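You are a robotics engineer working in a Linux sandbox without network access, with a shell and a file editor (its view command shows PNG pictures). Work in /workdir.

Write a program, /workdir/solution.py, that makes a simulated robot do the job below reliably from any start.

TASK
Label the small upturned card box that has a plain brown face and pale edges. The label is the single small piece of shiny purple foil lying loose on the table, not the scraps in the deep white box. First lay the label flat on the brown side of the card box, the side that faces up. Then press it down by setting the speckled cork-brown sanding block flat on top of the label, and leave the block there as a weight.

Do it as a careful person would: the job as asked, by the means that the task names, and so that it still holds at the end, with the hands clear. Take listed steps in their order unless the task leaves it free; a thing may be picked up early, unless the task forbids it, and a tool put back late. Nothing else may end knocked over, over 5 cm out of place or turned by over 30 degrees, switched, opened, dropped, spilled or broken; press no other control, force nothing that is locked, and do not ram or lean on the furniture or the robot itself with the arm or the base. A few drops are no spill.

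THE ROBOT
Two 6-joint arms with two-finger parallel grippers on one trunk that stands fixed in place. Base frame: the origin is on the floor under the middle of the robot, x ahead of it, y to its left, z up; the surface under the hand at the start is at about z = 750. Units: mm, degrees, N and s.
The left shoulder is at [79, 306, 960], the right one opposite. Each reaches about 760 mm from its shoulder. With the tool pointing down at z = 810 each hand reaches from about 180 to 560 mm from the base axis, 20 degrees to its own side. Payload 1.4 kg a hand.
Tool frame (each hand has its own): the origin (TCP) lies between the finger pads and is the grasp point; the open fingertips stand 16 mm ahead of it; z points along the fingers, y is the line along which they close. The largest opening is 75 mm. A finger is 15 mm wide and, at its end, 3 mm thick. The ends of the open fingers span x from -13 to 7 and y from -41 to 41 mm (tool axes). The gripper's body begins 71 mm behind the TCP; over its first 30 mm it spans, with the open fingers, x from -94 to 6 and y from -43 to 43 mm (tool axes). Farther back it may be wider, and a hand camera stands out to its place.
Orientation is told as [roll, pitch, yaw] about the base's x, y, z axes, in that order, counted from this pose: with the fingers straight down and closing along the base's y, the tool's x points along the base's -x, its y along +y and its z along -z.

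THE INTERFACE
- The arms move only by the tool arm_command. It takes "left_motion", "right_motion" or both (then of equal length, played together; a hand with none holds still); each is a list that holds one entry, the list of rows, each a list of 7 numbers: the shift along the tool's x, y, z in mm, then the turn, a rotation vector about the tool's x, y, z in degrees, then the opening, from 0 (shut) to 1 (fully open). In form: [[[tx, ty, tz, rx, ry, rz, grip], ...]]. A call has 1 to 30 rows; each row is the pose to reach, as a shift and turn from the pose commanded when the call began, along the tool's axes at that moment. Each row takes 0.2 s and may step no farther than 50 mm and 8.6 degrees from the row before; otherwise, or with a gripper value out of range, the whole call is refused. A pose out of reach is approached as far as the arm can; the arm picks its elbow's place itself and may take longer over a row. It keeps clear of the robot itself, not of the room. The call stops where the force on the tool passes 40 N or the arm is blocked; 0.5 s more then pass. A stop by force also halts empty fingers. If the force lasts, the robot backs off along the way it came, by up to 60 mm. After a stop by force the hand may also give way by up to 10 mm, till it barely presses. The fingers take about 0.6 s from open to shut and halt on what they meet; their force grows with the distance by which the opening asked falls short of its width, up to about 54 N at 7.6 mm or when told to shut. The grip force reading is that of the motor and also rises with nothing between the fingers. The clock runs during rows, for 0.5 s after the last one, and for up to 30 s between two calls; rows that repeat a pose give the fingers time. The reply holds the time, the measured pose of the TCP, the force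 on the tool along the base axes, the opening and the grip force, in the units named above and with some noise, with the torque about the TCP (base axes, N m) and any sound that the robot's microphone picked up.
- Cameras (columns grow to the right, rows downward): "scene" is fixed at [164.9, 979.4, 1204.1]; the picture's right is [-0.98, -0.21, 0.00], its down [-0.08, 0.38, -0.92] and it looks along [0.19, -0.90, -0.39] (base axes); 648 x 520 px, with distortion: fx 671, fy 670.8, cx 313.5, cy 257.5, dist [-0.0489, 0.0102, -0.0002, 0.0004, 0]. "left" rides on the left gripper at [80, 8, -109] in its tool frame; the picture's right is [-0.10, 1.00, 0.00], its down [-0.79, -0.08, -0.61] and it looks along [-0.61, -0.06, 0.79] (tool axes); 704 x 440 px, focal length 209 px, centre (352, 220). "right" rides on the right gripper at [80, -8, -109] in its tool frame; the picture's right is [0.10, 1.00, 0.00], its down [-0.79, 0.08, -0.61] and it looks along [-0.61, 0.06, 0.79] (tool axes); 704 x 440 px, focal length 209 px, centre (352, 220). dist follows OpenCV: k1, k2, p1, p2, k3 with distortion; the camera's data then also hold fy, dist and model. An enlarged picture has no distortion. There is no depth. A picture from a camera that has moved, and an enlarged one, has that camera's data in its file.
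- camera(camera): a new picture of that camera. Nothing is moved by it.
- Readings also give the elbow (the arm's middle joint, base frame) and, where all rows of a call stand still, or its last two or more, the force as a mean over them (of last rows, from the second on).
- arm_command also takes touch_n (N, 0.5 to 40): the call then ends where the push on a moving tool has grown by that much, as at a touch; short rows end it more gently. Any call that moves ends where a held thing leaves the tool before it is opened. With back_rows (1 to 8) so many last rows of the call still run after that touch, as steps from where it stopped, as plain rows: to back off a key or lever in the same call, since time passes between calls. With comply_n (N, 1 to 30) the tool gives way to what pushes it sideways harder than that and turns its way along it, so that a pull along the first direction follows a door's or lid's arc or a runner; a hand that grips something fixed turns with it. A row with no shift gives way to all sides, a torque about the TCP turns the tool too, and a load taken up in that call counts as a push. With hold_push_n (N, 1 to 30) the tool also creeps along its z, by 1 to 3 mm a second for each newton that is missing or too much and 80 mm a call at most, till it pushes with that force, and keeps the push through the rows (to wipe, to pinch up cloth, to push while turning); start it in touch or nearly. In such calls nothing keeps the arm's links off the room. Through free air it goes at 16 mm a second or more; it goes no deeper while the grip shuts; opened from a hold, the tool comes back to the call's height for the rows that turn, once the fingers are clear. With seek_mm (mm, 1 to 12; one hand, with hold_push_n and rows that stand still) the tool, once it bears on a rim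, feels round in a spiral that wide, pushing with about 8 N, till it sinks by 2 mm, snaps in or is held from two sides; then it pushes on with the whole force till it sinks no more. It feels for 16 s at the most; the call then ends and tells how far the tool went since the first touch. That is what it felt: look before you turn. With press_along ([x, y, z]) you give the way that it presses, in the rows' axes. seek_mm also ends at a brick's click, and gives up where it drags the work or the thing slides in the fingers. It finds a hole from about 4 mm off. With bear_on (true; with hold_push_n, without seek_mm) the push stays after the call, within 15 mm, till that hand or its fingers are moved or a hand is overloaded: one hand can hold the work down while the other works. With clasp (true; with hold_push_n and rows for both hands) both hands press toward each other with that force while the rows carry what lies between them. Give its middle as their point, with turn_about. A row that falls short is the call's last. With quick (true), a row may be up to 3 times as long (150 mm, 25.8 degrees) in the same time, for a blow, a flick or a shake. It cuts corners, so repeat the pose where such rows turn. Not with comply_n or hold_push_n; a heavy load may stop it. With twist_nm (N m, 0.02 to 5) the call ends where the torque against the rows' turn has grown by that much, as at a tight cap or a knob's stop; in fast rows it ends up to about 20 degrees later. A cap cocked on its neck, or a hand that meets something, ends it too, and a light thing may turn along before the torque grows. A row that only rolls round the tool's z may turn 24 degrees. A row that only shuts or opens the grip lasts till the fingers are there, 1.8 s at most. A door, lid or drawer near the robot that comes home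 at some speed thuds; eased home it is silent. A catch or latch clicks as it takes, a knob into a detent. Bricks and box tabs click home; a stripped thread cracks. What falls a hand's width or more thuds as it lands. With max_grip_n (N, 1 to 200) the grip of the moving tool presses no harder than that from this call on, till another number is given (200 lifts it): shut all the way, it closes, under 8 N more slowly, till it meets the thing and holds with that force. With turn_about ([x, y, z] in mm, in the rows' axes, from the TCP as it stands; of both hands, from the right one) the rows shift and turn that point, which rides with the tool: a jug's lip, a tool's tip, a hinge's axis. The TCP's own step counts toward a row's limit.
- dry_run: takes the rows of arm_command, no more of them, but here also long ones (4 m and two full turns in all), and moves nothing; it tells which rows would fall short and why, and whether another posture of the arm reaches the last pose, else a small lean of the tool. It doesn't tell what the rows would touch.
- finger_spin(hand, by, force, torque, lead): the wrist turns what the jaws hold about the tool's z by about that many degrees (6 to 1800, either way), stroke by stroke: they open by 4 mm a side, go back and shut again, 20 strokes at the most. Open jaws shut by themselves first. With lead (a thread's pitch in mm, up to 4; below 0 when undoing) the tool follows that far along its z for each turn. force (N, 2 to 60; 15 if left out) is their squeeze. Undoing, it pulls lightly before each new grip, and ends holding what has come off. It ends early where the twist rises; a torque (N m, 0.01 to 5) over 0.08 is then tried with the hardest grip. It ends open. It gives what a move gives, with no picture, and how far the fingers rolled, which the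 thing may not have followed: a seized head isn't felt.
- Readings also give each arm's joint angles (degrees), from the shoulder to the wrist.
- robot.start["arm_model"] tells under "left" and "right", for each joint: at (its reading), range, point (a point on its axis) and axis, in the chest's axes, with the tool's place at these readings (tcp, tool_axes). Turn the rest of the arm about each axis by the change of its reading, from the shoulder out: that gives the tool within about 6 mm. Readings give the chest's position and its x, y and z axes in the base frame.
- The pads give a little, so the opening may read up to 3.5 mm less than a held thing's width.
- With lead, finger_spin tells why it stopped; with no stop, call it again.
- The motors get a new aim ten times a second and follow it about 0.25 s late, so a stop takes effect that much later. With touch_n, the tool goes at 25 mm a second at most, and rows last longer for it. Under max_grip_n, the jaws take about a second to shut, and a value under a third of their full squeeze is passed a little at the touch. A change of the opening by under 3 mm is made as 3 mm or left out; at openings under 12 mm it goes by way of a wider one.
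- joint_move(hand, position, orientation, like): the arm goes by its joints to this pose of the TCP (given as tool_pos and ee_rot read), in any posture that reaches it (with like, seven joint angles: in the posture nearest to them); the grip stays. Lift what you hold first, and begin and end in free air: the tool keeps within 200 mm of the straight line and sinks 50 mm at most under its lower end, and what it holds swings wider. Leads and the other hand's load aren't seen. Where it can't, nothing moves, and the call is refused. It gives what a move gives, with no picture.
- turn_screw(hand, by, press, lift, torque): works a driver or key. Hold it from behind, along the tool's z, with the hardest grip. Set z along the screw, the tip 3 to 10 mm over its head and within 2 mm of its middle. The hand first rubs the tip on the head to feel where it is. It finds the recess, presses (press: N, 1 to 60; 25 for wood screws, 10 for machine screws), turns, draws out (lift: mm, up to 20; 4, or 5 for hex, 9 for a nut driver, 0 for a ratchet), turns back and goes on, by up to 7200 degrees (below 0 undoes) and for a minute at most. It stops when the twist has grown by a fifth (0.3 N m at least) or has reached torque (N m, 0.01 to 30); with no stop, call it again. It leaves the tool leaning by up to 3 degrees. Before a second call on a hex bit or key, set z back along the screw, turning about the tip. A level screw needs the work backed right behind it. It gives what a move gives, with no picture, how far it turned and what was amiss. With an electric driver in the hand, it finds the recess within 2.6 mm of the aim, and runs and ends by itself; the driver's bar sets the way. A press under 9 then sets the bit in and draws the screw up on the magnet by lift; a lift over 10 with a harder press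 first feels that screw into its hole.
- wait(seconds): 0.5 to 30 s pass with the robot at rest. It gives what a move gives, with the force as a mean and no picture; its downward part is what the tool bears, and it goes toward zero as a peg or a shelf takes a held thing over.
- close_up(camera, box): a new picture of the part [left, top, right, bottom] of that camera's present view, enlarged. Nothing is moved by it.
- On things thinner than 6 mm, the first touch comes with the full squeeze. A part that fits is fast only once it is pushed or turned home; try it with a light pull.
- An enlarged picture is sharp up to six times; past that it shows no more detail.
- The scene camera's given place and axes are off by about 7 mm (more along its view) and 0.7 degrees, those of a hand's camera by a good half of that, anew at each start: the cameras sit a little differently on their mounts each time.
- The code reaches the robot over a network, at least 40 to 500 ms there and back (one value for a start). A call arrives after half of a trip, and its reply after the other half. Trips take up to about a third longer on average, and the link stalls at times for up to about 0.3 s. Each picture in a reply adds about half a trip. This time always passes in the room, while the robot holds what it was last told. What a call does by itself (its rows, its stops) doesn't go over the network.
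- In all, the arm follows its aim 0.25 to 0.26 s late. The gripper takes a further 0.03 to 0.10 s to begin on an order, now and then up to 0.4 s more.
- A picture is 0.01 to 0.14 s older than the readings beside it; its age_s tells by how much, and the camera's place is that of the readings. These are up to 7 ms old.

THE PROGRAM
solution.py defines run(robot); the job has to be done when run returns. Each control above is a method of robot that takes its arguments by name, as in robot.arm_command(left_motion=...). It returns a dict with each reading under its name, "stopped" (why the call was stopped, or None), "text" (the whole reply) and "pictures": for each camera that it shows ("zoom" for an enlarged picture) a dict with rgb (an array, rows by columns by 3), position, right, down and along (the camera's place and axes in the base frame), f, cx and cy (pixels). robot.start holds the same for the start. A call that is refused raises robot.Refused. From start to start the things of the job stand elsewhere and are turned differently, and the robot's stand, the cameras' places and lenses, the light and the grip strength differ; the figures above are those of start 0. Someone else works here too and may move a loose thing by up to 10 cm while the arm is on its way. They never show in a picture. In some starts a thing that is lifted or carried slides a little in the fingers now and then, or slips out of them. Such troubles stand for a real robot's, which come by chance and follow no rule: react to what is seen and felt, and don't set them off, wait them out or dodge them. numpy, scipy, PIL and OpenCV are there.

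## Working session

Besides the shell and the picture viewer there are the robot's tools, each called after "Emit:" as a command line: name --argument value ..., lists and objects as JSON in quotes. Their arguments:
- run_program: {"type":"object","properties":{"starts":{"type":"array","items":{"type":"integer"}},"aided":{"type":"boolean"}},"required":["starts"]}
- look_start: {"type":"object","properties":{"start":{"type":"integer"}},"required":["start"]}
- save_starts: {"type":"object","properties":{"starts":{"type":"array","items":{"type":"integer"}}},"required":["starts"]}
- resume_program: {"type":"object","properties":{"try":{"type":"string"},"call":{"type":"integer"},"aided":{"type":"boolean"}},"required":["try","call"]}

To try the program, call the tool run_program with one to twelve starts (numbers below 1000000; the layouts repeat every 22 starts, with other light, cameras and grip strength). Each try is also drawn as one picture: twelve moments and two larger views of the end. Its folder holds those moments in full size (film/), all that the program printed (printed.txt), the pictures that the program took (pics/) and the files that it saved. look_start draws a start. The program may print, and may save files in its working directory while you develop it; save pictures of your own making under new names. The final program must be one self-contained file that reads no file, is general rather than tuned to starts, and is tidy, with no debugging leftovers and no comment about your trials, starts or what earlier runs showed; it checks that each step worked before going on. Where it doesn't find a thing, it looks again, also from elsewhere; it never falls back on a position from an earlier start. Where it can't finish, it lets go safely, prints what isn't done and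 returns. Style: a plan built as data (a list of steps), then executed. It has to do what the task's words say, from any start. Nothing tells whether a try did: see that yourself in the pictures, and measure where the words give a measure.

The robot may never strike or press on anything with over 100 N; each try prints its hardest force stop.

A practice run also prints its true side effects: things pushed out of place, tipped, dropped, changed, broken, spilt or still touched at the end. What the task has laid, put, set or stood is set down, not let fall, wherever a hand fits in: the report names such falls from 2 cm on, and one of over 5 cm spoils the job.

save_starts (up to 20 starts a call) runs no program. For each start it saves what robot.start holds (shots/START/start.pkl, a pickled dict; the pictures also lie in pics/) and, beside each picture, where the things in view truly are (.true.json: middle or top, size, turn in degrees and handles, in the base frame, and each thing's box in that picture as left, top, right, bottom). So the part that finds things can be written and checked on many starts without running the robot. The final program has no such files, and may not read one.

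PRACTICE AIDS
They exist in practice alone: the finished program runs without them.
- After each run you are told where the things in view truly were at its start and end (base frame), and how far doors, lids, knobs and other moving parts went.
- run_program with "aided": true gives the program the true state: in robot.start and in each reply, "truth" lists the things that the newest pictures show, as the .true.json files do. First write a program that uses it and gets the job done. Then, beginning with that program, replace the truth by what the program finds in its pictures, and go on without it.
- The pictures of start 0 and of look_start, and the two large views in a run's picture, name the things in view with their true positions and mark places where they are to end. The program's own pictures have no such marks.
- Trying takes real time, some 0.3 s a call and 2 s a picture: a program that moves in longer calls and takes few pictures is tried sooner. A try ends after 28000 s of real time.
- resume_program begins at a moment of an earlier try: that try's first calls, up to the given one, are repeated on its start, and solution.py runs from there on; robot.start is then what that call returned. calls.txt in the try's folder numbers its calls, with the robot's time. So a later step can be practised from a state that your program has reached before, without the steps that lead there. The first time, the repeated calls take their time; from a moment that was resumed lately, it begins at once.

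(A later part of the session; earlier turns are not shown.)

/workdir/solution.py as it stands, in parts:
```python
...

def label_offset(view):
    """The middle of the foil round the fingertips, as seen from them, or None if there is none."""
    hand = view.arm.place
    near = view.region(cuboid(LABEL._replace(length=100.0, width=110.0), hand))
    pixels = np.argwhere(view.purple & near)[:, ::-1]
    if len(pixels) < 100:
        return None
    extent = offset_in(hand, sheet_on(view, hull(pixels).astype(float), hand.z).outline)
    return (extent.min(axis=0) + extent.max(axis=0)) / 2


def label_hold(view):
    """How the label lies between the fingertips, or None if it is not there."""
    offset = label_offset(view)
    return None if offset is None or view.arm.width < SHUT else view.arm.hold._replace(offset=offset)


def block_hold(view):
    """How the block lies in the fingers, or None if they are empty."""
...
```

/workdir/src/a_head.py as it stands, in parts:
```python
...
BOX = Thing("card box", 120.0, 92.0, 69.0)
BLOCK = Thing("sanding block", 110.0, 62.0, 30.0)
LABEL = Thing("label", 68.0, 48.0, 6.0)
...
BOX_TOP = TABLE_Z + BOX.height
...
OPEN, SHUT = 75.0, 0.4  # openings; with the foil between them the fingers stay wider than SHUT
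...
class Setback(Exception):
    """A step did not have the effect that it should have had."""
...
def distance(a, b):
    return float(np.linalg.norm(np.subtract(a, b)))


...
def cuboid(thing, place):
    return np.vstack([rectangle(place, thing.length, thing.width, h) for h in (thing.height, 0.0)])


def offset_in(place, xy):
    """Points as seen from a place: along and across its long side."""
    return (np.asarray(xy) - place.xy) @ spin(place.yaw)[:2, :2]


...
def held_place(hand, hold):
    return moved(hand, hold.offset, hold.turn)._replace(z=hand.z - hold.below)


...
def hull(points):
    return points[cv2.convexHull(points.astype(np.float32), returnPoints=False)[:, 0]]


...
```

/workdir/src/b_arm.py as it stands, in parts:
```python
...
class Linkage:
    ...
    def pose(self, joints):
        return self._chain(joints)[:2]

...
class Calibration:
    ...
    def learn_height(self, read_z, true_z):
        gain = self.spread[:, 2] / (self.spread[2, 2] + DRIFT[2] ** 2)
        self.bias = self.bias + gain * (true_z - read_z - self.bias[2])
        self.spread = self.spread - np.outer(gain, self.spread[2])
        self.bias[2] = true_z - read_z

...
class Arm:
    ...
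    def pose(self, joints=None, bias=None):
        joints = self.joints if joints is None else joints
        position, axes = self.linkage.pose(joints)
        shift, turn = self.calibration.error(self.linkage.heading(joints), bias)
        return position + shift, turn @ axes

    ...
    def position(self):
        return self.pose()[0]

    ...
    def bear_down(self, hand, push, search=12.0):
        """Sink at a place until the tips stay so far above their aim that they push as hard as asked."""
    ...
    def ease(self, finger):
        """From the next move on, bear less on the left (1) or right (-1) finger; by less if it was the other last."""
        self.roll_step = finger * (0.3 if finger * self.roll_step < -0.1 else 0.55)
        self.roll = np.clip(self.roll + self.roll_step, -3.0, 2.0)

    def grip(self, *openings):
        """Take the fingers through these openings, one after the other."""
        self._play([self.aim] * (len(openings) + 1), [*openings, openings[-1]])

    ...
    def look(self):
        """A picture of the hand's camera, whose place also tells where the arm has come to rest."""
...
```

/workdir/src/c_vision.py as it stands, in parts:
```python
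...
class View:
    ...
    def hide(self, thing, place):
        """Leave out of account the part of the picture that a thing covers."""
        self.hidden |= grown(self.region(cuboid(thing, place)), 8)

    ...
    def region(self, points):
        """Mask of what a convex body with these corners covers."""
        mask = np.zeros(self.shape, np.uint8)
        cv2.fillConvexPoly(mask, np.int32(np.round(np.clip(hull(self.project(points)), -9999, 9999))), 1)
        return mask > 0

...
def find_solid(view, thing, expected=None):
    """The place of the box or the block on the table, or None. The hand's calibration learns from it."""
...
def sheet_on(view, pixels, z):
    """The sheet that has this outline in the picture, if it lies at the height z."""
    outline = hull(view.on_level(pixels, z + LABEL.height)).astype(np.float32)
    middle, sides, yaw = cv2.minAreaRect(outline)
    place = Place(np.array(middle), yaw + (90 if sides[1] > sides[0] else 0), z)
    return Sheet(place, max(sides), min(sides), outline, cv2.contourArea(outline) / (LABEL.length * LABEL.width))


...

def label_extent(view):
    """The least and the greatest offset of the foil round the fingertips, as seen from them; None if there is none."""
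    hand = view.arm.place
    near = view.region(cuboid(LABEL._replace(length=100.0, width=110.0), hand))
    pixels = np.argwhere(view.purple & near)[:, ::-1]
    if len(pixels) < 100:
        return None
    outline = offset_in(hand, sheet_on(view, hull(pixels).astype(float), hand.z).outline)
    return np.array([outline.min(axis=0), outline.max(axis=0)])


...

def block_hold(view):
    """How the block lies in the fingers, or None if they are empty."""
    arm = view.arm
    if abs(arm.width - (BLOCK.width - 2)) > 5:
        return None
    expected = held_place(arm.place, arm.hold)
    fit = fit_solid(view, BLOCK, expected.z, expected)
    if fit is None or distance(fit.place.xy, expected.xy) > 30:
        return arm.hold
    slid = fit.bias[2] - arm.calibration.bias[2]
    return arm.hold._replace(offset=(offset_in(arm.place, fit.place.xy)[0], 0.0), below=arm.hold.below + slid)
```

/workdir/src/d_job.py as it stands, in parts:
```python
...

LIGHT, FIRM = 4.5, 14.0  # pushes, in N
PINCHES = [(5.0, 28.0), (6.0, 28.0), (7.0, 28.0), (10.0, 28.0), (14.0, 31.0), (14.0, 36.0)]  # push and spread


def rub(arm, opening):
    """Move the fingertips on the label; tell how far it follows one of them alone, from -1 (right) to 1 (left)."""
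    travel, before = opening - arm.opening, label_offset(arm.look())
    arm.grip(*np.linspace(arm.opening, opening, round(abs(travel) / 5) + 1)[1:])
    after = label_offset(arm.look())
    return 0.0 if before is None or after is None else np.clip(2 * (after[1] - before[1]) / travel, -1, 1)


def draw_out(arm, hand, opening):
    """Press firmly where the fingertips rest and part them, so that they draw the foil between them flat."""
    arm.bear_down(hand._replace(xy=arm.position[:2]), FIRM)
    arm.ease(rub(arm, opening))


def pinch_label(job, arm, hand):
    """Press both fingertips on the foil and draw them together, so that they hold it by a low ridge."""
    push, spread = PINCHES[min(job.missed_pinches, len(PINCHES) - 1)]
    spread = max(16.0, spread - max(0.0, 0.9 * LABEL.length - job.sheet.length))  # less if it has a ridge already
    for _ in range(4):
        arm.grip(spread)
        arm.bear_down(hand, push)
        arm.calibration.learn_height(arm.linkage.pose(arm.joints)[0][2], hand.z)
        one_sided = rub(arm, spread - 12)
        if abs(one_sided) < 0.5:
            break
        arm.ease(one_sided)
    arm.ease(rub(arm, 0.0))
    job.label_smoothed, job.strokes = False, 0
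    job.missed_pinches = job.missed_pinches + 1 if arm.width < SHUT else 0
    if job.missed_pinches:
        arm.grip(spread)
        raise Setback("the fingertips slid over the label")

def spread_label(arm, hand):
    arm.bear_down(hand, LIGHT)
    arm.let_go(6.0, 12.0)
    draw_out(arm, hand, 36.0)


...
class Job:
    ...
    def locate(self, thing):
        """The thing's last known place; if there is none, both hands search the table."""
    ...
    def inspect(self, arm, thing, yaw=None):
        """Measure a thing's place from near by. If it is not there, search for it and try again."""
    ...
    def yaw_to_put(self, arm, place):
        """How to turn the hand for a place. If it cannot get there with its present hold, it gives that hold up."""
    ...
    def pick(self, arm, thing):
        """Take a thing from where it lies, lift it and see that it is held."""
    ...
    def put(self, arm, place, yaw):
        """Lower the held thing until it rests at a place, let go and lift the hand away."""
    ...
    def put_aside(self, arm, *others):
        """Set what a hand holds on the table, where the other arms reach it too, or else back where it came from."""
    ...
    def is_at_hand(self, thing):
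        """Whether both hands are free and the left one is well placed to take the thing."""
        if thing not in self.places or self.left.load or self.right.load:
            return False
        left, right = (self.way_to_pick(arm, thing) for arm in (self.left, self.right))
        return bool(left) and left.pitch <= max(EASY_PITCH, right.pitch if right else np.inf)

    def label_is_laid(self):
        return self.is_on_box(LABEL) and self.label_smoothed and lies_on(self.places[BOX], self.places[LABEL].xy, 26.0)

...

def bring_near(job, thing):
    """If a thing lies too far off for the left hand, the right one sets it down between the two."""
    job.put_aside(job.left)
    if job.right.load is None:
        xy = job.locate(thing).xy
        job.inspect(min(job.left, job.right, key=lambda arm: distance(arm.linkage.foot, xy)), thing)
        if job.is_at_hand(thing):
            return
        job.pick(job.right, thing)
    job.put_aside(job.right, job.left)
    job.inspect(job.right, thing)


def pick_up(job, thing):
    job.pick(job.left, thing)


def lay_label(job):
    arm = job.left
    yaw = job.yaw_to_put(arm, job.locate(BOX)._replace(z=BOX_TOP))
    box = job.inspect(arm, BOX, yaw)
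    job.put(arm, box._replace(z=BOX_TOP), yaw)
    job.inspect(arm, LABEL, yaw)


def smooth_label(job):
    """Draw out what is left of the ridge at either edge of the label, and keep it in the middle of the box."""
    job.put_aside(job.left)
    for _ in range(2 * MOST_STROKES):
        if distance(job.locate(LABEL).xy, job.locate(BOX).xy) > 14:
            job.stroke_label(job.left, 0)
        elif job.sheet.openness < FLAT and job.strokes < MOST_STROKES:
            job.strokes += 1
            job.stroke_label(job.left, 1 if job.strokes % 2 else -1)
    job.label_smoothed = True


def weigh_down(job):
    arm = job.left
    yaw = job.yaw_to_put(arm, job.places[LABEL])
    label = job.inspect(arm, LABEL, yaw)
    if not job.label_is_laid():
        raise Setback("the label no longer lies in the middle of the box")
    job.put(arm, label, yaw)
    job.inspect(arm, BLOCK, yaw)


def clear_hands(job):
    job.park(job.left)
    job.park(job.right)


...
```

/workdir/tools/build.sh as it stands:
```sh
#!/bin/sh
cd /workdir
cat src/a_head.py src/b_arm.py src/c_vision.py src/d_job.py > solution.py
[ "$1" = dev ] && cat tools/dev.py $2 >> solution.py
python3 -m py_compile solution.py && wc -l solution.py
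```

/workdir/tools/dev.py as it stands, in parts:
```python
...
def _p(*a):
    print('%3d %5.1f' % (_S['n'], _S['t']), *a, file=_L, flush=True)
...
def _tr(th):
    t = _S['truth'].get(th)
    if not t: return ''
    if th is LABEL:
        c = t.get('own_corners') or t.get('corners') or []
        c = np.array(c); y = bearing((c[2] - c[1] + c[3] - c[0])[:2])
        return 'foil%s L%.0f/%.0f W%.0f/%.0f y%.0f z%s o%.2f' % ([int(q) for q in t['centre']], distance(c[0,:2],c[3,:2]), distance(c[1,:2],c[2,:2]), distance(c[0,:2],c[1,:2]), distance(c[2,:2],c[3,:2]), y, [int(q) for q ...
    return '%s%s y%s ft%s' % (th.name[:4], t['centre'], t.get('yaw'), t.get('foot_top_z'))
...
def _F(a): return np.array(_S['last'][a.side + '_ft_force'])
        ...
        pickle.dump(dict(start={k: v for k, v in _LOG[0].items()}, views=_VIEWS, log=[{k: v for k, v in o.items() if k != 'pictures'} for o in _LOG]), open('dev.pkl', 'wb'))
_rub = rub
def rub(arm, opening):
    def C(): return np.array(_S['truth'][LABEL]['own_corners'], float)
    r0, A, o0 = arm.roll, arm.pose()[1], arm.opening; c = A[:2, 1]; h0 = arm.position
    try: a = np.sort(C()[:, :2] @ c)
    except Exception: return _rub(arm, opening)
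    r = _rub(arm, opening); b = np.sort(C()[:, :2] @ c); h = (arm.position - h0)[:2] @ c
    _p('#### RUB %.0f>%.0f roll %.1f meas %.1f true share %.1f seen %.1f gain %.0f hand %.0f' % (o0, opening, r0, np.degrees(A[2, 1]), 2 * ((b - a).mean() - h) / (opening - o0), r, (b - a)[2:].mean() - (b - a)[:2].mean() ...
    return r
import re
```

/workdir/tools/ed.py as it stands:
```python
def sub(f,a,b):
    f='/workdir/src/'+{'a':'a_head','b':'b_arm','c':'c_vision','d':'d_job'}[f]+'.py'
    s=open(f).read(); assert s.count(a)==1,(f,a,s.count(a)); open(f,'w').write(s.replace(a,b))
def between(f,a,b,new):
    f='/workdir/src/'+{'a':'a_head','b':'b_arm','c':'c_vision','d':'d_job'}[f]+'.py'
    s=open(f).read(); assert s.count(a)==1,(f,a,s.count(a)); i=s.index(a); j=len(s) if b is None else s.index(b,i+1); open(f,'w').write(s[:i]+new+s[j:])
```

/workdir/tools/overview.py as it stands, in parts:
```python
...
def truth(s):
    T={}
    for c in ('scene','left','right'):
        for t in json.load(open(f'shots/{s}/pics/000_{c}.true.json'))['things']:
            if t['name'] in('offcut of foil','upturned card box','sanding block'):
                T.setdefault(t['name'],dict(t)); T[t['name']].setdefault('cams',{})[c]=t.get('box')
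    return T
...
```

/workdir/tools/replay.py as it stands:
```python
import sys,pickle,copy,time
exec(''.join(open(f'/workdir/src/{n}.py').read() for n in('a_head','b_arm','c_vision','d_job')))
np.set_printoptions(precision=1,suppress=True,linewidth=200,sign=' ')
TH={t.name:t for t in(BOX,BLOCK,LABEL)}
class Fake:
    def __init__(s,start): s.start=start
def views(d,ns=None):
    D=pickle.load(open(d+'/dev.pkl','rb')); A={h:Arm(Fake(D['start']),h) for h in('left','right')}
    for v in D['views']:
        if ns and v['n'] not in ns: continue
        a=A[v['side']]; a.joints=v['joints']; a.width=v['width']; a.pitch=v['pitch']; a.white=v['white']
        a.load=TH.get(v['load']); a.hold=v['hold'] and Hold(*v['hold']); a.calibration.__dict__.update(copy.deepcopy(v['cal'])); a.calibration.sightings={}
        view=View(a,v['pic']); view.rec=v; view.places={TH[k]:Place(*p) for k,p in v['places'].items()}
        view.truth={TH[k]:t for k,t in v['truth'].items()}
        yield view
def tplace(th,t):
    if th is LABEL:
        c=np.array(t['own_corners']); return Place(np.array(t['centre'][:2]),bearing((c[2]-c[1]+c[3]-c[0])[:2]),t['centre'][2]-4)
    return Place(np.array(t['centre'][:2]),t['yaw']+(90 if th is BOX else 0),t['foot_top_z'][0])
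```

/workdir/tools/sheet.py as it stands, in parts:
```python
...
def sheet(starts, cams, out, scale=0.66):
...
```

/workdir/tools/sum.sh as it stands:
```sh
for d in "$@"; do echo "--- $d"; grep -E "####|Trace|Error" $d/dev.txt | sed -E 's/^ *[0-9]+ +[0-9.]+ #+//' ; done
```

```bash
cd /workdir; PYTHONPATH=tools python3 - <<'E'
from ed import *
between('c','def label_extent(view):','def block_hold(','''def label_offset(view):
    """The middle of the foil round the fingertips, as seen from them, or None if there is none."""
    hand = view.arm.place
    near = view.region(cuboid(LABEL._replace(length=100.0, width=110.0), hand))
    pixels = np.argwhere(view.purple & near)[:, ::-1]
    if len(pixels) < 100:
        return None
    extent = offset_in(hand, sheet_on(view, hull(pixels).astype(float), hand.z).outline)
    return (extent.min(axis=0) + extent.max(axis=0)) / 2


def label_hold(view):
    """How the label lies between the fingertips, or None if it is not there."""
    offset = label_offset(view)
    return None if offset is None or view.arm.width < SHUT else view.arm.hold._replace(offset=offset)


''')
between('d','LIGHT, FIRM =','def spread_label(','''LIGHT, FIRM = 4.5, 14.0  # pushes, in N
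PINCHES = 3 * [(5.0, 28.0)] + [(8.0, 28.0), (11.0, 31.0), (14.0, 36.0)]  # push and spread, for one attempt each


def rub(arm, opening, offset):
    """Move the fingertips on the label, which lies at this offset. If it follows one alone, that one bears too hard."""
    travel = opening - arm.opening
    arm.grip(*np.linspace(arm.opening, opening, round(abs(travel) / 5) + 1)[1:])
    new_offset = label_offset(arm.look())
    if offset is not None and new_offset is not None:
        arm.ease(np.clip(2 * (new_offset[1] - offset[1]) / travel, -1, 1))


def draw_out(arm, hand, opening):
    """Press firmly where the fingertips rest and part them, so that they draw the foil between them flat."""
    arm.bear_down(hand._replace(xy=arm.position[:2]), FIRM)
    rub(arm, opening, label_offset(arm.look()))


def pinch_label(job, arm, hand):
    """Press both fingertips on the foil and draw them together, so that they hold it by a low ridge."""
    push, spread = PINCHES[min(job.missed_pinches, len(PINCHES) - 1)]
    spread = max(16.0, spread - max(0.0, 0.9 * LABEL.length - job.sheet.length))  # less if it has a ridge already
    arm.grip(spread)
    arm.bear_down(hand, push)
    arm.calibration.learn_height(arm.linkage.pose(arm.joints)[0][2], hand.z)
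    rub(arm, 0.0, offset_in(arm.place, hand.xy))
    job.label_smoothed, job.strokes = False, 0
    job.missed_pinches = job.missed_pinches + 1 if arm.width < SHUT else 0
    if job.missed_pinches:
        arm.grip(spread)
        raise Setback("the fingertips slid over the label")


''')
between('d','def bring_near(','def pick_up(','''def bring_near(job, thing):
    """If a thing lies too far off for the left hand, the right one sets it down between the two."""
    job.put_aside(job.left)
    if job.right.load is None:
        xy = job.locate(thing).xy
        if job.is_at_hand(thing):
            return
        arm = min(job.left, job.right, key=lambda arm: distance(arm.linkage.foot, xy))
        shift = distance(job.inspect(arm, thing).xy, xy)
        if job.is_at_hand(thing) and (arm is job.left or shift > 30):  # the two hands' sightings differ a little
            return
        job.pick(job.right, thing)
    job.put_aside(job.right, job.left)
    job.inspect(job.right, thing)


''')
between('d','def lay_label(','def smooth_label(','''def lay_label(job):
    arm = job.left
    yaw = job.yaw_to_put(arm, job.locate(BOX)._replace(z=BOX_TOP))
    face = job.inspect(arm, BOX, yaw)._replace(z=BOX_TOP)
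    job.put(arm, face, job.yaw_to_put(arm, face))
    job.inspect(arm, LABEL, arm.yaw)


''')
between('d','def weigh_down(','def clear_hands(','''def weigh_down(job):
    arm = job.left
    label = job.inspect(arm, LABEL, job.yaw_to_put(arm, job.places[LABEL]))
    if not job.label_is_laid():
        raise Setback("the label no longer lies in the middle of the box")
    job.put(arm, label, job.yaw_to_put(arm, label))
    job.inspect(arm, BLOCK, arm.yaw)


''')
E
python3 - <<'E'
s=open('/workdir/tools/dev.py').read()
i=s.index('_rub = rub')
s=s[:i]+'''_rub = rub
def rub(arm, opening, offset):
    def C(): return np.array(_S['truth'][LABEL]['own_corners'], float)
    r0, A, o0 = arm.roll, arm.pose()[1], arm.opening; c = A[:2, 1]; h0 = arm.position; f = _F(arm)[2] if 'left_ft_force' in _S['last'] else 0
    try: a = np.sort(C()[:, :2] @ c)
    except Exception: return _rub(arm, opening, offset)
    _rub(arm, opening, offset); b = np.sort(C()[:, :2] @ c); h = (arm.position - h0)[:2] @ c
    _p('#### RUB %.0f>%.0f roll %.1f>%.1f true share %.1f gain %.0f hand %.0f' % (o0, opening, r0, arm.roll, 2 * ((b - a).mean() - h) / (opening - o0), (b - a)[2:].mean() - (b - a)[:2].mean(), h), re.sub(r' z\\[.*?\\]', '', _tr(LABEL)))
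import re
'''
open('/workdir/tools/dev.py','w').write(s)
E
cat > tools/falsepos.py <<'E'
import sys,glob; sys.path.insert(0,'/workdir/tools')
from replay import *
from multiprocessing import Pool
def one(d):
    R=[];n=0
    for k,v in enumerate(views(d)):
        if k%3 and v.rec['n']: continue
        if v.arm.load is not None: v.hide(v.arm.load,held_place(v.arm.place,v.arm.hold))
        n+=1
        for th in (BOX,BLOCK):
            t=v.truth.get(th)
            if not t or v.arm.load is th or abs(t['foot_top_z'][0]-750)>2: continue
            b=v.arm.calibration.bias.copy(); p=find_solid(v,th,None)
            if p and (distance(p.xy,t['centre'][:2])>35 or abs(v.arm.calibration.bias-b)[2]>6): R.append((d[-11:],v.rec['n'],th.name,np.round(p.xy).tolist(),t['centre'],(v.arm.calibration.bias-b).round(1).tolist()))
    return n,R
if __name__=='__main__':
    ds=[d for g in sys.argv[1:] for d in sorted(glob.glob(g)) if glob.glob(d+'/dev.pkl')]
    O=Pool(2).map(one,ds); print(sum(o[0] for o in O))
    for o in O:
        for r in o[1]: print(*r)
E
time python3 tools/falsepos.py 'runs/03[789]*' 'runs/043*' | cut -c1-150 | head -40
```

```text
455
037_start42 6 sanding block [364.0, 161.0] [352.0, 165.0, 765.0] [-1.4, -0.3, 6.5]
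037_start52 0 card box [483.0, 365.0] [437.0, 332.0, 784.0] [-6.7, 0.5, 11.1]
038_start47 0 sanding block [440.0, -139.0] [474.0, -93.0, 765.0] [-2.9, 0.4, 1.6]
038_start47 40 card box [475.0, 417.0] [443.0, 364.0, 784.0] [0.8, -2.3, 2.8]
038_start59 0 sanding block [486.0, -38.0] [447.0, -29.0, 765.0] [-0.8, -0.8, 0.5]
039_start47 0 sanding block [440.0, -139.0] [474.0, -93.0, 765.0] [-2.9, 0.4, 1.6]
043_start47 0 sanding block [440.0, -139.0] [474.0, -93.0, 765.0] [-2.9, 0.4, 1.6]
real	2m13.646s
user	3m53.840s
sys	0m4.286s
```

```bash
cd /workdir; rm -rf src_v3; cp -r src src_v3; sh tools/build.sh dev
```

```text
1333 solution.py
```

Emit:
run_program --starts '[50,51,46,45,52,35]' --aided true

```text
start 50: the program ran to its end; ended at 338 s after 205 calls; force stops 0; side effects: none; picture: runs/044_start50/film.png
truly, at the start (base frame, mm): offcut of foil middle [375.0, 55.0, 754.0], its own corners [[333.0, 61.0, 761.0], [356.0, 19.0, 754.0], [417.0, 50.0, 756.0], [392.0, 91.0, 760.0]], 100% lying open; upturned card box middle [331.0, 193.0, 784.0], turned -100.0 degrees; sanding block middle [356.0, -131.0, 765.0], turned -11.0 degrees; free end of the tape middle [333.0, -328.0, 828.0], slid to 0.0 (shut 0.0, open 45.0); wooden box middle [369.0, 480.0, 846.0], turned 159.0 degrees; wooden pot middle [490.0, 38.0, 758.0], turned -50.0 degrees; swivel lid middle [547.0, 193.0, 780.0], turned to 128.7 degrees (shut 0.0, open 135.0); swivel lid middle [373.0, 496.0, 851.0], turned to -0.0 degrees (shut 0.0, open 135.0); tape roll middle [417.0, -326.0, 808.0], turned to 0.0 degrees (shut 0.0, open 360.0); red tape dispenser middle [405.0, -326.0, 798.0], turned -89.0 degrees; wooden pot middle [548.0, 128.0, 761.0], turned -80.0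 degrees; swivel lid middle [306.0, 512.0, 810.0], turned to -0.0 degrees (shut 0.0, open 135.0); wooden box middle [550.0, 105.0, 763.0], turned -86.0 degrees; wooden box middle [410.0, 527.0, 823.0], turned -70.0 degrees; swivel lid middle [497.0, 506.0, 866.0], turned to -0.0 degrees (shut 0.0, open 135.0); wooden box middle [497.0, 506.0, 849.0], turned -157.0 degrees
truly, at the end (base frame, mm): upturned card box middle [333.0, 193.0, 784.0], turned -100.0 degrees; sanding block middle [346.0, 194.0, 834.0], turned -11.0 degrees; free end of the tape middle [333.0, -328.0, 828.0], slid to 0.0 (shut 0.0, open 45.0); wooden box middle [369.0, 480.0, 846.0], turned 159.0 degrees; tape roll middle [417.0, -326.0, 808.0], turned to 0.0 degrees (shut 0.0, open 360.0); red tape dispenser middle [405.0, -326.0, 798.0], turned -89.0 degrees; small patterned box middle [382.0, -397.0, 758.0], turned -92.0 degrees; wooden box middle [410.0, 527.0, 823.0], turned -70.0 degrees; red gift box lid middle [386.0, -516.0, 783.0], turned -93.0 degrees; swivel lid middle [497.0, 506.0, 866.0], turned to -0.0 degrees (shut 0.0, open 135.0); wooden box middle [497.0, 506.0, 849.0], turned -157.0 degrees; offcut of foil middle [561.0, -466.0, 933.0], its own corners [[522.0, -427.0, 920.0], [549.0, -521.0, 932.0], [602.0, -505.0, 946.0], [576.0, -413.0, 927.0]], 100% lying open; ball of spoilt foil middle [547.0, -495.0, 911.0], turned -74.0 degrees; swivel lid middle [486.0, 540.0, 833.0], turned to -0.0 degrees (shut 0.0, open 135.0); ball of spoilt foil middle [566.0, -543.0, 910.0], turned 67.0 degrees; swivel lid middle [547.0, 193.0, 780.0], turned to 128.7 degrees (shut 0.0, open 135.0)
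truly, parts that move: free end of the tape slides from 0 (shut) to 45 (open) mm: 0 at the start, 0 to 0 on the way, 0 at the end; swivel lid turns from 0 (shut) to 135 (open) degrees: 128.7 at the start, 128.7 to 128.7 on the way, 128.7 at the end; swivel lid turns from 0 (shut) to 135 (open) degrees: -0 at the start, -0 to -0 on the way, -0 at the end; tape roll turns from 0 (shut) to 360 (open) degrees: 0 at the start, 0 to 0 on the way, 0 at the end; swivel lid turns from 0 (shut) to 135 (open) degrees: -0 at the start, -0 to -0 on the way, -0 at the end; swivel lid turns from 0 (shut) to 135 (open) degrees: -0 at the start, -0 to -0 on the way, -0 at the end; swivel lid turns from 0 (shut) to 135 (open) degrees: 128.7 at the start, -0 to 128.7 on the way, 128.7 at the end; swivel lid turns from 0 (shut) to 135 (open) degrees: -0 at the start, -0 to -0 on the way, -0 at the end
bring the block within reach: the sanding block has gone from under the hand
Done: the label lies on the box, under the sanding block.

start 51: the program ran to its end; ended at 380 s after 236 calls; force stops 0; side effects: none; picture: runs/044_start51/film.png
truly, at the start (base frame, mm): offcut of foil middle [325.0, 205.0, 754.0], its own corners [[283.0, 211.0, 761.0], [306.0, 169.0, 754.0], [367.0, 200.0, 756.0], [342.0, 241.0, 760.0]], 100% lying open; upturned card box middle [301.0, 296.0, 784.0], turned -75.0 degrees; sanding block middle [433.0, 61.0, 765.0], turned -20.0 degrees; free end of the tape middle [283.0, -178.0, 828.0], slid to 0.0 (shut 0.0, open 45.0); tape roll middle [367.0, -176.0, 808.0], turned to 0.0 degrees (shut 0.0, open 360.0); red tape dispenser middle [355.0, -176.0, 798.0], turned -89.0 degrees; swivel lid middle [498.0, 343.0, 780.0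], turned to 128.7 degrees (shut 0.0, open 135.0); wooden box middle [319.0, 630.0, 846.0], turned 159.0 degrees; swivel lid middle [323.0, 646.0, 851.0], turned to -0.0 degrees (shut 0.0, open 135.0); wooden pot middle [498.0, 278.0, 761.0], turned -80.0 degrees; wooden pot middle [440.0, 188.0, 758.0], turned -50.0 degrees; wooden box middle [500.0, 255.0, 763.0], turned -86.0 degrees; swivel lid middle [256.0, 662.0, 810.0], turned to -0.0 degrees (shut 0.0, open 135.0); small patterned box middle [332.0, -247.0, 758.0], turned -92.0 degrees; wooden box middle [360.0, 677.0, 823.0], turned -70.0 degrees; swivel lid middle [447.0, 656.0, 866.0], turned to -0.0 degrees (shut 0.0, open 135.0)
truly, at the end (base frame, mm): upturned card box middle [302.0, 297.0, 784.0], turned -75.0 degrees; sanding block middle [301.0, 296.0, 834.0], turned 49.0 degrees; red gift box lid middle [336.0, -366.0, 783.0], turned -93.0 degrees; free end of the tape middle [283.0, -178.0, 828.0], slid to 0.0 (shut 0.0, open 45.0); offcut of foil middle [511.0, -316.0, 933.0], its own corners [[472.0, -277.0, 920.0], [499.0, -371.0, 932.0], [552.0, -355.0, 946.0], [526.0, -263.0, 927.0]], 100% lying open; small patterned box middle [332.0, -247.0, 758.0], turned -92.0 degrees; ball of spoilt foil middle [499.0, -256.0, 910.0], turned 98.0 degrees; tape roll middle [367.0, -176.0, 808.0], turned to 0.0 degrees (shut 0.0, open 360.0); ball of spoilt foil middle [520.0, -303.0, 911.0], turned -168.0 degrees; red tape dispenser middle [355.0, -176.0, 798.0], turned -89.0 degrees; ball of spoilt foil middle [548.0, -243.0, 910.0], turned 51.0 degrees; swivel lid middle [498.0, 343.0, 780.0], turned to 128.7 degrees (shut 0.0, open 135.0); wooden pot middle [440.0, 188.0, 758.0], turned -50.0 degrees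; lattice lid middle [365.0, -568.0, 784.0], turned to -0.0 degrees (shut 0.0, open 100.0); wooden box middle [319.0, 630.0, 846.0], turned 159.0 degrees; wooden pot middle [498.0, 278.0, 761.0], turned -80.0 degrees
truly, parts that move: free end of the tape slides from 0 (shut) to 45 (open) mm: 0 at the start, 0 to 0 on the way, 0 at the end; tape roll turns from 0 (shut) to 360 (open) degrees: 0 at the start, 0 to 0 on the way, 0 at the end; swivel lid turns from 0 (shut) to 135 (open) degrees: 128.7 at the start, 128.7 to 128.7 on the way, 128.7 at the end; swivel lid turns from 0 (shut) to 135 (open) degrees: -0 at the start, -0 to -0 on the way, -0 at the end; swivel lid turns from 0 (shut) to 135 (open) degrees: -0 at the start, -0 to -0 on the way, -0 at the end; swivel lid turns from 0 (shut) to 135 (open) degrees: -0 at the start, -0 to -0 on the way, -0 at the end; swivel lid turns from 0 (shut) to 135 (open) degrees: 128.7 at the start, 128.7 to 128.7 on the way, 128.7 at the end; lattice lid turns from 0 (shut) to 100 (open) degrees: -0 at the start, -0 to -0 on the way, -0 at the end
pick up the label: the fingertips slid over the label
pick up the block: the fingers met something beside the sanding block
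Done: the label lies on the box, under the sanding block.

start 46: the program ran to its end; ended at 413 s after 221 calls; force stops 0; side effects: none; picture: runs/044_start46/film.png
truly, at the start (base frame, mm): offcut of foil middle [375.0, 155.0, 754.0], its own corners [[333.0, 161.0, 761.0], [356.0, 119.0, 754.0], [417.0, 150.0, 756.0], [392.0, 191.0, 760.0]], 100% lying open; upturned card box middle [433.0, 331.0, 784.0], turned 101.0 degrees; sanding block middle [450.0, -41.0, 765.0], turned -135.0 degrees; free end of the tape middle [333.0, -228.0, 828.0], slid to 0.0 (shut 0.0, open 45.0); tape roll middle [417.0, -226.0, 808.0], turned to 0.0 degrees (shut 0.0, open 360.0); red tape dispenser middle [405.0, -226.0, 798.0], turned -89.0 degrees; wooden box middle [369.0, 580.0, 846.0], turned 159.0 degrees; swivel lid middle [373.0, 596.0, 851.0], turned to -0.0 degrees (shut 0.0, open 135.0); swivel lid middle [548.0, 293.0, 780.0], turned to 128.7 degrees (shut 0.0, open 135.0); swivel lid middle [306.0, 612.0, 810.0], turned to -0.0 degrees (shut 0.0, open 135.0); wooden pot middle [490.0, 138.0, 758.0], turned -50.0 degrees; small patterned box middle [382.0, -297.0, 758.0], turned -92.0 degrees; wooden pot middle [548.0, 228.0, 761.0], turned -80.0 degrees; wooden box middle [307.0, 628.0, 809.0], turned 169.0 degrees; swivel lid middle [497.0, 606.0, 866.0], turned to -0.0 degrees (shut 0.0, open 135.0); wooden box middle [550.0, 205.0, 763.0], turned -86.0 degrees
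truly, at the end (base frame, mm): upturned card box middle [434.0, 332.0, 784.0], turned 101.0 degrees; sanding block middle [445.0, 325.0, 834.0], turned -163.0 degrees; free end of the tape middle [333.0, -228.0, 828.0], slid to 0.0 (shut 0.0, open 45.0); red gift box lid middle [386.0, -416.0, 783.0], turned -93.0 degrees; tape roll middle [417.0, -226.0, 808.0], turned to 0.0 degrees (shut 0.0, open 360.0); small patterned box middle [382.0, -297.0, 758.0], turned -92.0 degrees; red tape dispenser middle [405.0, -226.0, 798.0], turned -89.0 degrees; wooden box middle [369.0, 580.0, 846.0], turned 159.0 degrees; ball of spoilt foil middle [549.0, -306.0, 910.0], turned 98.0 degrees; swivel lid middle [373.0, 596.0, 851.0], turned to -0.0 degrees (shut 0.0, open 135.0); swivel lid middle [306.0, 612.0, 810.0], turned to -0.0 degrees (shut 0.0, open 135.0); wooden box middle [307.0, 628.0, 809.0], turned 169.0 degrees; ball of spoilt foil middle [598.0, -293.0, 910.0], turned 51.0 degrees; swivel lid middle [308.0, 646.0, 809.0], turned to 0.0 degrees (shut 0.0, open 135.0); swivel lid middle [548.0, 293.0, 780.0], turned to 128.7 degrees (shut 0.0, open 135.0); wooden box middle [410.0, 627.0, 823.0], turned -70.0 degrees
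truly, parts that move: free end of the tape slides from 0 (shut) to 45 (open) mm: 0 at the start, 0 to 0 on the way, 0 at the end; tape roll turns from 0 (shut) to 360 (open) degrees: 0 at the start, 0 to 0 on the way, 0 at the end; swivel lid turns from 0 (shut) to 135 (open) degrees: -0 at the start, -0 to -0 on the way, -0 at the end; swivel lid turns from 0 (shut) to 135 (open) degrees: 128.7 at the start, 128.7 to 128.7 on the way, 128.7 at the end; swivel lid turns from 0 (shut) to 135 (open) degrees: -0 at the start, -0 to -0 on the way, -0 at the end; swivel lid turns from 0 (shut) to 135 (open) degrees: -0 at the start, -0 to -0 on the way, -0 at the end; swivel lid turns from 0 (shut) to 135 (open) degrees: 128.7 at the start, -0 to 128.7 on the way, 128.7 at the end; swivel lid turns from 0 (shut) to 135 (open) degrees: 0 at the start, 0 to 0 on the way, 0 at the end
Done: the label lies on the box, under the sanding block.

start 45: the program ran to its end; ended at 412 s after 244 calls; force stops 0; side effects: none; picture: runs/044_start45/film.png
truly, at the start (base frame, mm): offcut of foil middle [325.0, -45.0, 754.0], its own corners [[283.0, -39.0, 761.0], [306.0, -81.0, 754.0], [367.0, -50.0, 756.0], [342.0, -9.0, 760.0]], 100% lying open; upturned card box middle [336.0, 166.0, 784.0], turned 174.0 degrees; sanding block middle [395.0, -168.0, 765.0], turned 115.0 degrees; swivel lid middle [497.0, 93.0, 780.0], turned to 128.7 degrees (shut 0.0, open 135.0); wooden pot middle [498.0, 28.0, 761.0], turned -80.0 degrees; wooden box middle [500.0, 5.0, 763.0], turned -86.0 degrees; wooden pot middle [440.0, -62.0, 758.0], turned -50.0 degrees; wooden box middle [319.0, 380.0, 846.0], turned 159.0 degrees; swivel lid middle [323.0, 396.0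, 851.0], turned to -0.0 degrees (shut 0.0, open 135.0); free end of the tape middle [283.0, -428.0, 828.0], slid to 0.0 (shut 0.0, open 45.0); tape roll middle [367.0, -426.0, 808.0], turned to 0.0 degrees (shut 0.0, open 360.0); swivel lid middle [447.0, 406.0, 866.0], turned to -0.0 degrees (shut 0.0, open 135.0); wooden box middle [447.0, 406.0, 849.0], turned -157.0 degrees; wooden box middle [360.0, 427.0, 823.0], turned -70.0 degrees; red tape dispenser middle [355.0, -426.0, 798.0], turned -89.0 degrees; wooden pot lid middle [557.0, -238.0, 782.0], turned -108.0 degrees
truly, at the end (base frame, mm): upturned card box middle [336.0, 165.0, 784.0], turned 174.0 degrees; sanding block middle [335.0, 166.0, 834.0], turned 91.0 degrees; free end of the tape middle [283.0, -428.0, 828.0], slid to 0.0 (shut 0.0, open 45.0); tape roll middle [367.0, -426.0, 808.0], turned to 0.0 degrees (shut 0.0, open 360.0); swivel lid middle [447.0, 406.0, 866.0], turned to -0.0 degrees (shut 0.0, open 135.0); wooden box middle [447.0, 406.0, 849.0], turned -157.0 degrees; red tape dispenser middle [355.0, -426.0, 798.0], turned -89.0 degrees; small patterned box middle [332.0, -497.0, 758.0], turned -92.0 degrees; swivel lid middle [539.0, 433.0, 833.0], turned to -0.0 degrees (shut 0.0, open 135.0); offcut of foil middle [511.0, -566.0, 933.0], its own corners [[472.0, -527.0, 920.0], [499.0, -621.0, 932.0], [552.0, -605.0, 946.0], [526.0, -513.0, 927.0]], 100% lying open; swivel lid middle [534.0, 510.0, 851.0], turned to 0.0 degrees (shut 0.0, open 135.0); wooden box middle [529.0, 508.0, 835.0], turned -138.0 degrees; red gift box lid middle [336.0, -616.0, 783.0], turned -93.0 degrees; ball of spoilt foil middle [497.0, -595.0, 911.0], turned -74.0 degrees; wooden pot lid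 middle [553.0, -292.0, 774.0], turned -87.0 degrees; wooden pot middle [555.0, -259.0, 779.0], turned -115.0 degrees
truly, parts that move: swivel lid turns from 0 (shut) to 135 (open) degrees: 128.7 at the start, 128.7 to 128.7 on the way, 128.7 at the end; swivel lid turns from 0 (shut) to 135 (open) degrees: -0 at the start, -0 to -0 on the way, -0 at the end; free end of the tape slides from 0 (shut) to 45 (open) mm: 0 at the start, 0 to 0 on the way, 0 at the end; tape roll turns from 0 (shut) to 360 (open) degrees: 0 at the start, 0 to 0 on the way, 0 at the end; swivel lid turns from 0 (shut) to 135 (open) degrees: -0 at the start, -0 to -0 on the way, -0 at the end; swivel lid turns from 0 (shut) to 135 (open) degrees: 0 at the start, 0 to 0 on the way, 0 at the end; swivel lid turns from 0 (shut) to 135 (open) degrees: 128.7 at the start, -0 to 128.7 on the way, 128.7 at the end; swivel lid turns from 0 (shut) to 135 (open) degrees: -0 at the start, -0 to -0 on the way, -0 at the end
bring the block within reach: the sanding block has gone from under the hand
pick up the block: the left arm was stopped: stopped in row 7 (left hand): the held thing left the tool; the commanded pose is now the measured one
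recover: the sanding block is not in the hand
Done: the label lies on the box, under the sanding block.

start 52: the program ran to its end; ended at 288 s after 181 calls; force stops 0; side effects: none; picture: runs/044_start52/film.png
truly, at the start (base frame, mm): offcut of foil middle [425.0, 205.0, 754.0], its own corners [[383.0, 211.0, 761.0], [406.0, 169.0, 754.0], [467.0, 200.0, 756.0], [442.0, 241.0, 760.0]], 100% lying open; upturned card box middle [437.0, 332.0, 784.0], turned -3.0 degrees; sanding block middle [432.0, 104.0, 765.0], turned 85.0 degrees; free end of the tape middle [383.0, -178.0, 828.0], slid to 0.0 (shut 0.0, open 45.0); tape roll middle [467.0, -176.0, 808.0], turned to 0.0 degrees (shut 0.0, open 360.0); red tape dispenser middle [455.0, -176.0, 798.0], turned -89.0 degrees; small patterned box middle [432.0, -247.0, 758.0], turned -92.0 degrees; wooden pot middle [540.0, 188.0, 758.0], turned -50.0 degrees; swivel lid middle [598.0, 343.0, 780.0], turned to 128.7 degrees (shut 0.0, open 135.0); wooden box middle [419.0, 630.0, 846.0], turned 159.0 degrees; wooden pot middle [598.0, 278.0, 761.0], turned -80.0 degrees; wooden box middle [600.0, 255.0, 763.0], turned -86.0 degrees; swivel lid middle [423.0, 646.0, 851.0], turned to -0.0 degrees (shut 0.0, open 135.0); ball of spoilt foil middle [599.0, -256.0, 910.0], turned 98.0 degrees; swivel lid middle [356.0, 662.0, 810.0], turned to -0.0 degrees (shut 0.0, open 135.0); red gift box lid middle [436.0, -366.0, 783.0], turned -93.0 degrees
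truly, at the end (base frame, mm): upturned card box middle [437.0, 332.0, 784.0], turned -3.0 degrees; sanding block middle [435.0, 330.0, 834.0], turned 87.0 degrees; free end of the tape middle [383.0, -178.0, 828.0], slid to 0.0 (shut 0.0, open 45.0); red gift box lid middle [436.0, -366.0, 783.0], turned -93.0 degrees; red gift box middle [436.0, -366.0, 770.0], turned -93.0 degrees; small patterned box middle [432.0, -247.0, 758.0], turned -92.0 degrees; tape roll middle [467.0, -176.0, 808.0], turned to 0.0 degrees (shut 0.0, open 360.0); red tape dispenser middle [455.0, -176.0, 798.0], turned -89.0 degrees; offcut of foil middle [611.0, -316.0, 933.0], its own corners [[572.0, -277.0, 920.0], [599.0, -371.0, 932.0], [652.0, -355.0, 946.0], [626.0, -263.0, 927.0]], 100% lying open; lattice lid middle [465.0, -569.0, 784.0], turned to -0.0 degrees (shut 0.0, open 100.0); lattice incense box middle [465.0, -568.0, 765.0], turned -5.0 degrees; ball of spoilt foil middle [649.0, -352.0, 910.0], turned -27.0 degrees; wooden pot middle [540.0, 188.0, 758.0], turned -50.0 degrees; offcut of foil middle [653.0, -385.0, 932.0], its own corners [[603.0, -369.0, 933.0], [619.0, -421.0, 938.0], [703.0, -399.0, 938.0], [687.0, -348.0, 932.0]], 100% lying open; swivel lid middle [598.0, 343.0, 780.0], turned to 128.7 degrees (shut 0.0, open 135.0); wooden pot middle [598.0, 278.0, 761.0], turned -80.0 degrees
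truly, parts that move: free end of the tape slides from 0 (shut) to 45 (open) mm: 0 at the start, 0 to 0 on the way, 0 at the end; tape roll turns from 0 (shut) to 360 (open) degrees: 0 at the start, 0 to 0 on the way, 0 at the end; swivel lid turns from 0 (shut) to 135 (open) degrees: 128.7 at the start, 128.7 to 128.7 on the way, 128.7 at the end; swivel lid turns from 0 (shut) to 135 (open) degrees: -0 at the start, -0 to -0 on the way, -0 at the end; swivel lid turns from 0 (shut) to 135 (open) degrees: -0 at the start, -0 to -0 on the way, -0 at the end; lattice lid turns from 0 (shut) to 100 (open) degrees: -0 at the start, -0 to -0 on the way, -0 at the end; swivel lid turns from 0 (shut) to 135 (open) degrees: -0 at the start, -0 to -0 on the way, -0 at the end; swivel lid turns from 0 (shut) to 135 (open) degrees: 128.7 at the start, 128.7 to 128.7 on the way, 128.7 at the end
Done: the label lies on the box, under the sanding block.

start 35: the program ran to its end; ended at 378 s after 203 calls; force stops 0; side effects: none; picture: runs/044_start35/film.png
truly, at the start (base frame, mm): offcut of foil middle [275.0, 55.0, 754.0], its own corners [[233.0, 61.0, 761.0], [256.0, 19.0, 754.0], [317.0, 50.0, 756.0], [292.0, 91.0, 760.0]], 100% lying open; upturned card box middle [259.0, 253.0, 784.0], turned -83.0 degrees; sanding block middle [325.0, -83.0, 765.0], turned 34.0 degrees; wooden pot middle [390.0, 38.0, 758.0], turned -50.0 degrees; wooden box middle [269.0, 480.0, 846.0], turned 159.0 degrees; swivel lid middle [273.0, 496.0, 851.0], turned to -0.0 degrees (shut 0.0, open 135.0); swivel lid middle [447.0, 193.0, 780.0], turned to 128.7 degrees (shut 0.0, open 135.0); swivel lid middle [397.0, 506.0, 866.0], turned to -0.0 degrees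 (shut 0.0, open 135.0); wooden box middle [397.0, 506.0, 849.0], turned -157.0 degrees; wooden box middle [450.0, 105.0, 763.0], turned -86.0 degrees; wooden box middle [310.0, 527.0, 823.0], turned -70.0 degrees; wooden pot middle [448.0, 128.0, 761.0], turned -80.0 degrees; wooden pot lid middle [507.0, -138.0, 782.0], turned -108.0 degrees; swivel lid middle [206.0, 512.0, 810.0], turned to -0.0 degrees (shut 0.0, open 135.0); wooden pot middle [505.0, -159.0, 779.0], turned -115.0 degrees; free end of the tape middle [233.0, -328.0, 828.0], slid to 0.0 (shut 0.0, open 45.0)
truly, at the end (base frame, mm): upturned card box middle [261.0, 256.0, 784.0], turned -82.0 degrees; sanding block middle [267.0, 257.0, 834.0], turned -167.0 degrees; free end of the tape middle [233.0, -328.0, 828.0], slid to 0.0 (shut 0.0, open 45.0); tape roll middle [317.0, -326.0, 808.0], turned to 0.0 degrees (shut 0.0, open 360.0); wooden box middle [269.0, 480.0, 846.0], turned 159.0 degrees; swivel lid middle [273.0, 496.0, 851.0], turned to -0.0 degrees (shut 0.0, open 135.0); ball of spoilt foil middle [449.0, -406.0, 910.0], turned 98.0 degrees; red tape dispenser middle [305.0, -326.0, 798.0], turned -89.0 degrees; small patterned box middle [282.0, -397.0, 758.0], turned -92.0 degrees; swivel lid middle [397.0, 506.0, 866.0], turned to -0.0 degrees (shut 0.0, open 135.0); swivel lid middle [206.0, 512.0, 810.0], turned to -0.0 degrees (shut 0.0, open 135.0); wooden box middle [310.0, 527.0, 823.0], turned -70.0 degrees; wooden box middle [397.0, 506.0, 849.0], turned -157.0 degrees; wooden box middle [207.0, 528.0, 809.0], turned 169.0 degrees; red gift box lid middle [286.0, -516.0, 783.0], turned -93.0 degrees; swivel lid middle [208.0, 546.0, 809.0], turned to 0.0 degrees (shut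 0.0, open 135.0)
truly, parts that move: swivel lid turns from 0 (shut) to 135 (open) degrees: -0 at the start, -0 to -0 on the way, -0 at the end; swivel lid turns from 0 (shut) to 135 (open) degrees: 128.7 at the start, 128.7 to 128.7 on the way, 128.7 at the end; swivel lid turns from 0 (shut) to 135 (open) degrees: -0 at the start, -0 to -0 on the way, -0 at the end; swivel lid turns from 0 (shut) to 135 (open) degrees: -0 at the start, -0 to -0 on the way, -0 at the end; free end of the tape slides from 0 (shut) to 45 (open) mm: 0 at the start, 0 to 0 on the way, 0 at the end; tape roll turns from 0 (shut) to 360 (open) degrees: 0 at the start, 0 to 0 on the way, 0 at the end; swivel lid turns from 0 (shut) to 135 (open) degrees: 128.7 at the start, 128.7 to 128.7 on the way, 128.7 at the end; swivel lid turns from 0 (shut) to 135 (open) degrees: 0 at the start, 0 to 0 on the way, 0 at the end
Done: the label lies on the box, under the sanding block.
```

```bash
cd /workdir; sh tools/sum.sh runs/044* | grep -E "^---|END|RESYNC|!!!|Error|smoo|>0 |>36" | uniq | sed -E 's/ z\[[^]]*\]//; s/ ft\[.*//; s/#### //; s/true share/t/' | cut -c1-135
```

```text
--- runs/044_start35
 RUB 28>0 roll -0.6>-0.8 t -0.3 gain -16 hand -0 foil[277, 59, 753] L47/54 W47/45 y23 o0.83
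 RUB 12>36 roll -0.8>-0.7 t 0.6 gain 0 hand 0 foil[273, 253, 822] L47/55 W47/45 y6 o0.82
 smoo foil[270, 258, 821] L51/59 W48/49 y12 o0.85 
 END t378 foil[270, 258, 819] L49/60 W48/50 y12 o0.88 card[261.0, 256.0, 784.0] y-82.0
--- runs/044_start45
 RUB 28>0 roll -0.6>-0.6 t 0.1 gain -23 hand -0 foil[325, -47, 755] L48/38 W47/33 y34 o0.66
 RUB 12>36 roll -0.6>-0.5 t 0.2 gain 4 hand -0 foil[343, 167, 822] L56/50 W45/40 y86 o0.78
 smoo foil[339, 169, 821] L58/57 W48/48 y93 o0.94 
!!!!! bring the block within reach Setback('the sanding block has gone from under the hand') foil[339, 169, 821] L58/57 W48/48 y93 o0.9
!!!!! pick up the block Setback('the left arm was stopped: stopped in row 7 (left hand): the held thing left the tool; the commanded po
 END t412 foil[339, 170, 819] L67/59 W49/48 y89 o1.00 card[336.0, 165.0, 784.0] y174.0
--- runs/044_start46
 RUB 28>0 roll -0.6>-0.6 t 0.0 gain -28 hand 1 foil[374, 155, 754] L38/38 W46/46 y22 o0.65
 RUB 12>36 roll -0.6>-0.9 t -0.4 gain 9 hand 1 foil[433, 328, 823] L49/56 W43/44 y16 o0.79
 smoo foil[447, 328, 823] L52/64 W41/48 y21 o0.88 
 END t413 foil[447, 328, 819] L51/64 W48/49 y21 o0.92 card[434.0, 332.0, 784.0] y101.0
--- runs/044_start50
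 RUB 28>0 roll -0.6>-0.9 t -0.2 gain -22 hand 0 foil[376, 57, 755] L46/42 W39/39 y35 o0.72
 RUB 12>36 roll -0.9>-0.6 t 1.0 gain -0 hand -1 foil[339, 188, 824] L47/44 W40/40 y-8 o0.76
 smoo foil[344, 196, 821] L51/52 W48/48 y-12 o0.85 
!!!!! bring the block within reach Setback('the sanding block has gone from under the hand') foil[344, 196, 821] L51/52 W48/48 y-12 o0.
 END t338 foil[344, 196, 819] L51/53 W49/50 y-11 o0.87 card[333.0, 193.0, 784.0] y-100.0
--- runs/044_start51
 RUB 28>0 roll -0.6>-0.7 t -0.1 gain -22 hand 0 foil[326, 205, 754] L46/42 W44/46 y29 o0.73
!!!!! pick up the label Setback('the fingertips slid over the label') foil[323, 205, 753] L50/49 W45/47 y32 o0.79
 RUB 19>0 roll -0.7>-0.8 t -0.1 gain -15 hand 1 foil[326, 206, 754] L33/35 W47/40 y22 o0.50
 RUB 12>36 roll -0.8>-0.4 t 0.7 gain -0 hand -1 foil[308, 297, 823] L37/35 W45/38 y10 o0.56
 smoo foil[300, 298, 823] L51/46 W46/40 y42 o0.77 
 RESYNC [ 428.3   55.8  858.1] [ 428.4   54.3  864. ] ang0.5
!!!!! pick up the block Setback('the fingers met something beside the sanding block') foil[300, 298, 823] L51/46 W46/40 y42 o0.77
 RESYNC [ 430.7   54.6  870.9] [ 430.2   54.1  864. ] ang0.5
 END t380 foil[302, 298, 819] L58/47 W48/40 y42 o0.80 card[302.0, 297.0, 784.0] y-75.0
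--- runs/044_start52
 RUB 28>0 roll -0.6>-0.6 t -0.0 gain -27 hand 2 foil[423, 207, 754] L39/41 W48/44 y19 o0.69
 RUB 12>36 roll -0.6>-1.1 t -0.6 gain 5 hand 4 foil[440, 328, 823] L47/55 W44/44 y82 o0.82
 smoo foil[439, 333, 821] L53/64 W49/47 y87 o0.92 
 END t288 foil[438, 334, 819] L51/65 W49/49 y88 o0.96 card[437.0, 332.0, 784.0] y-3.0
```

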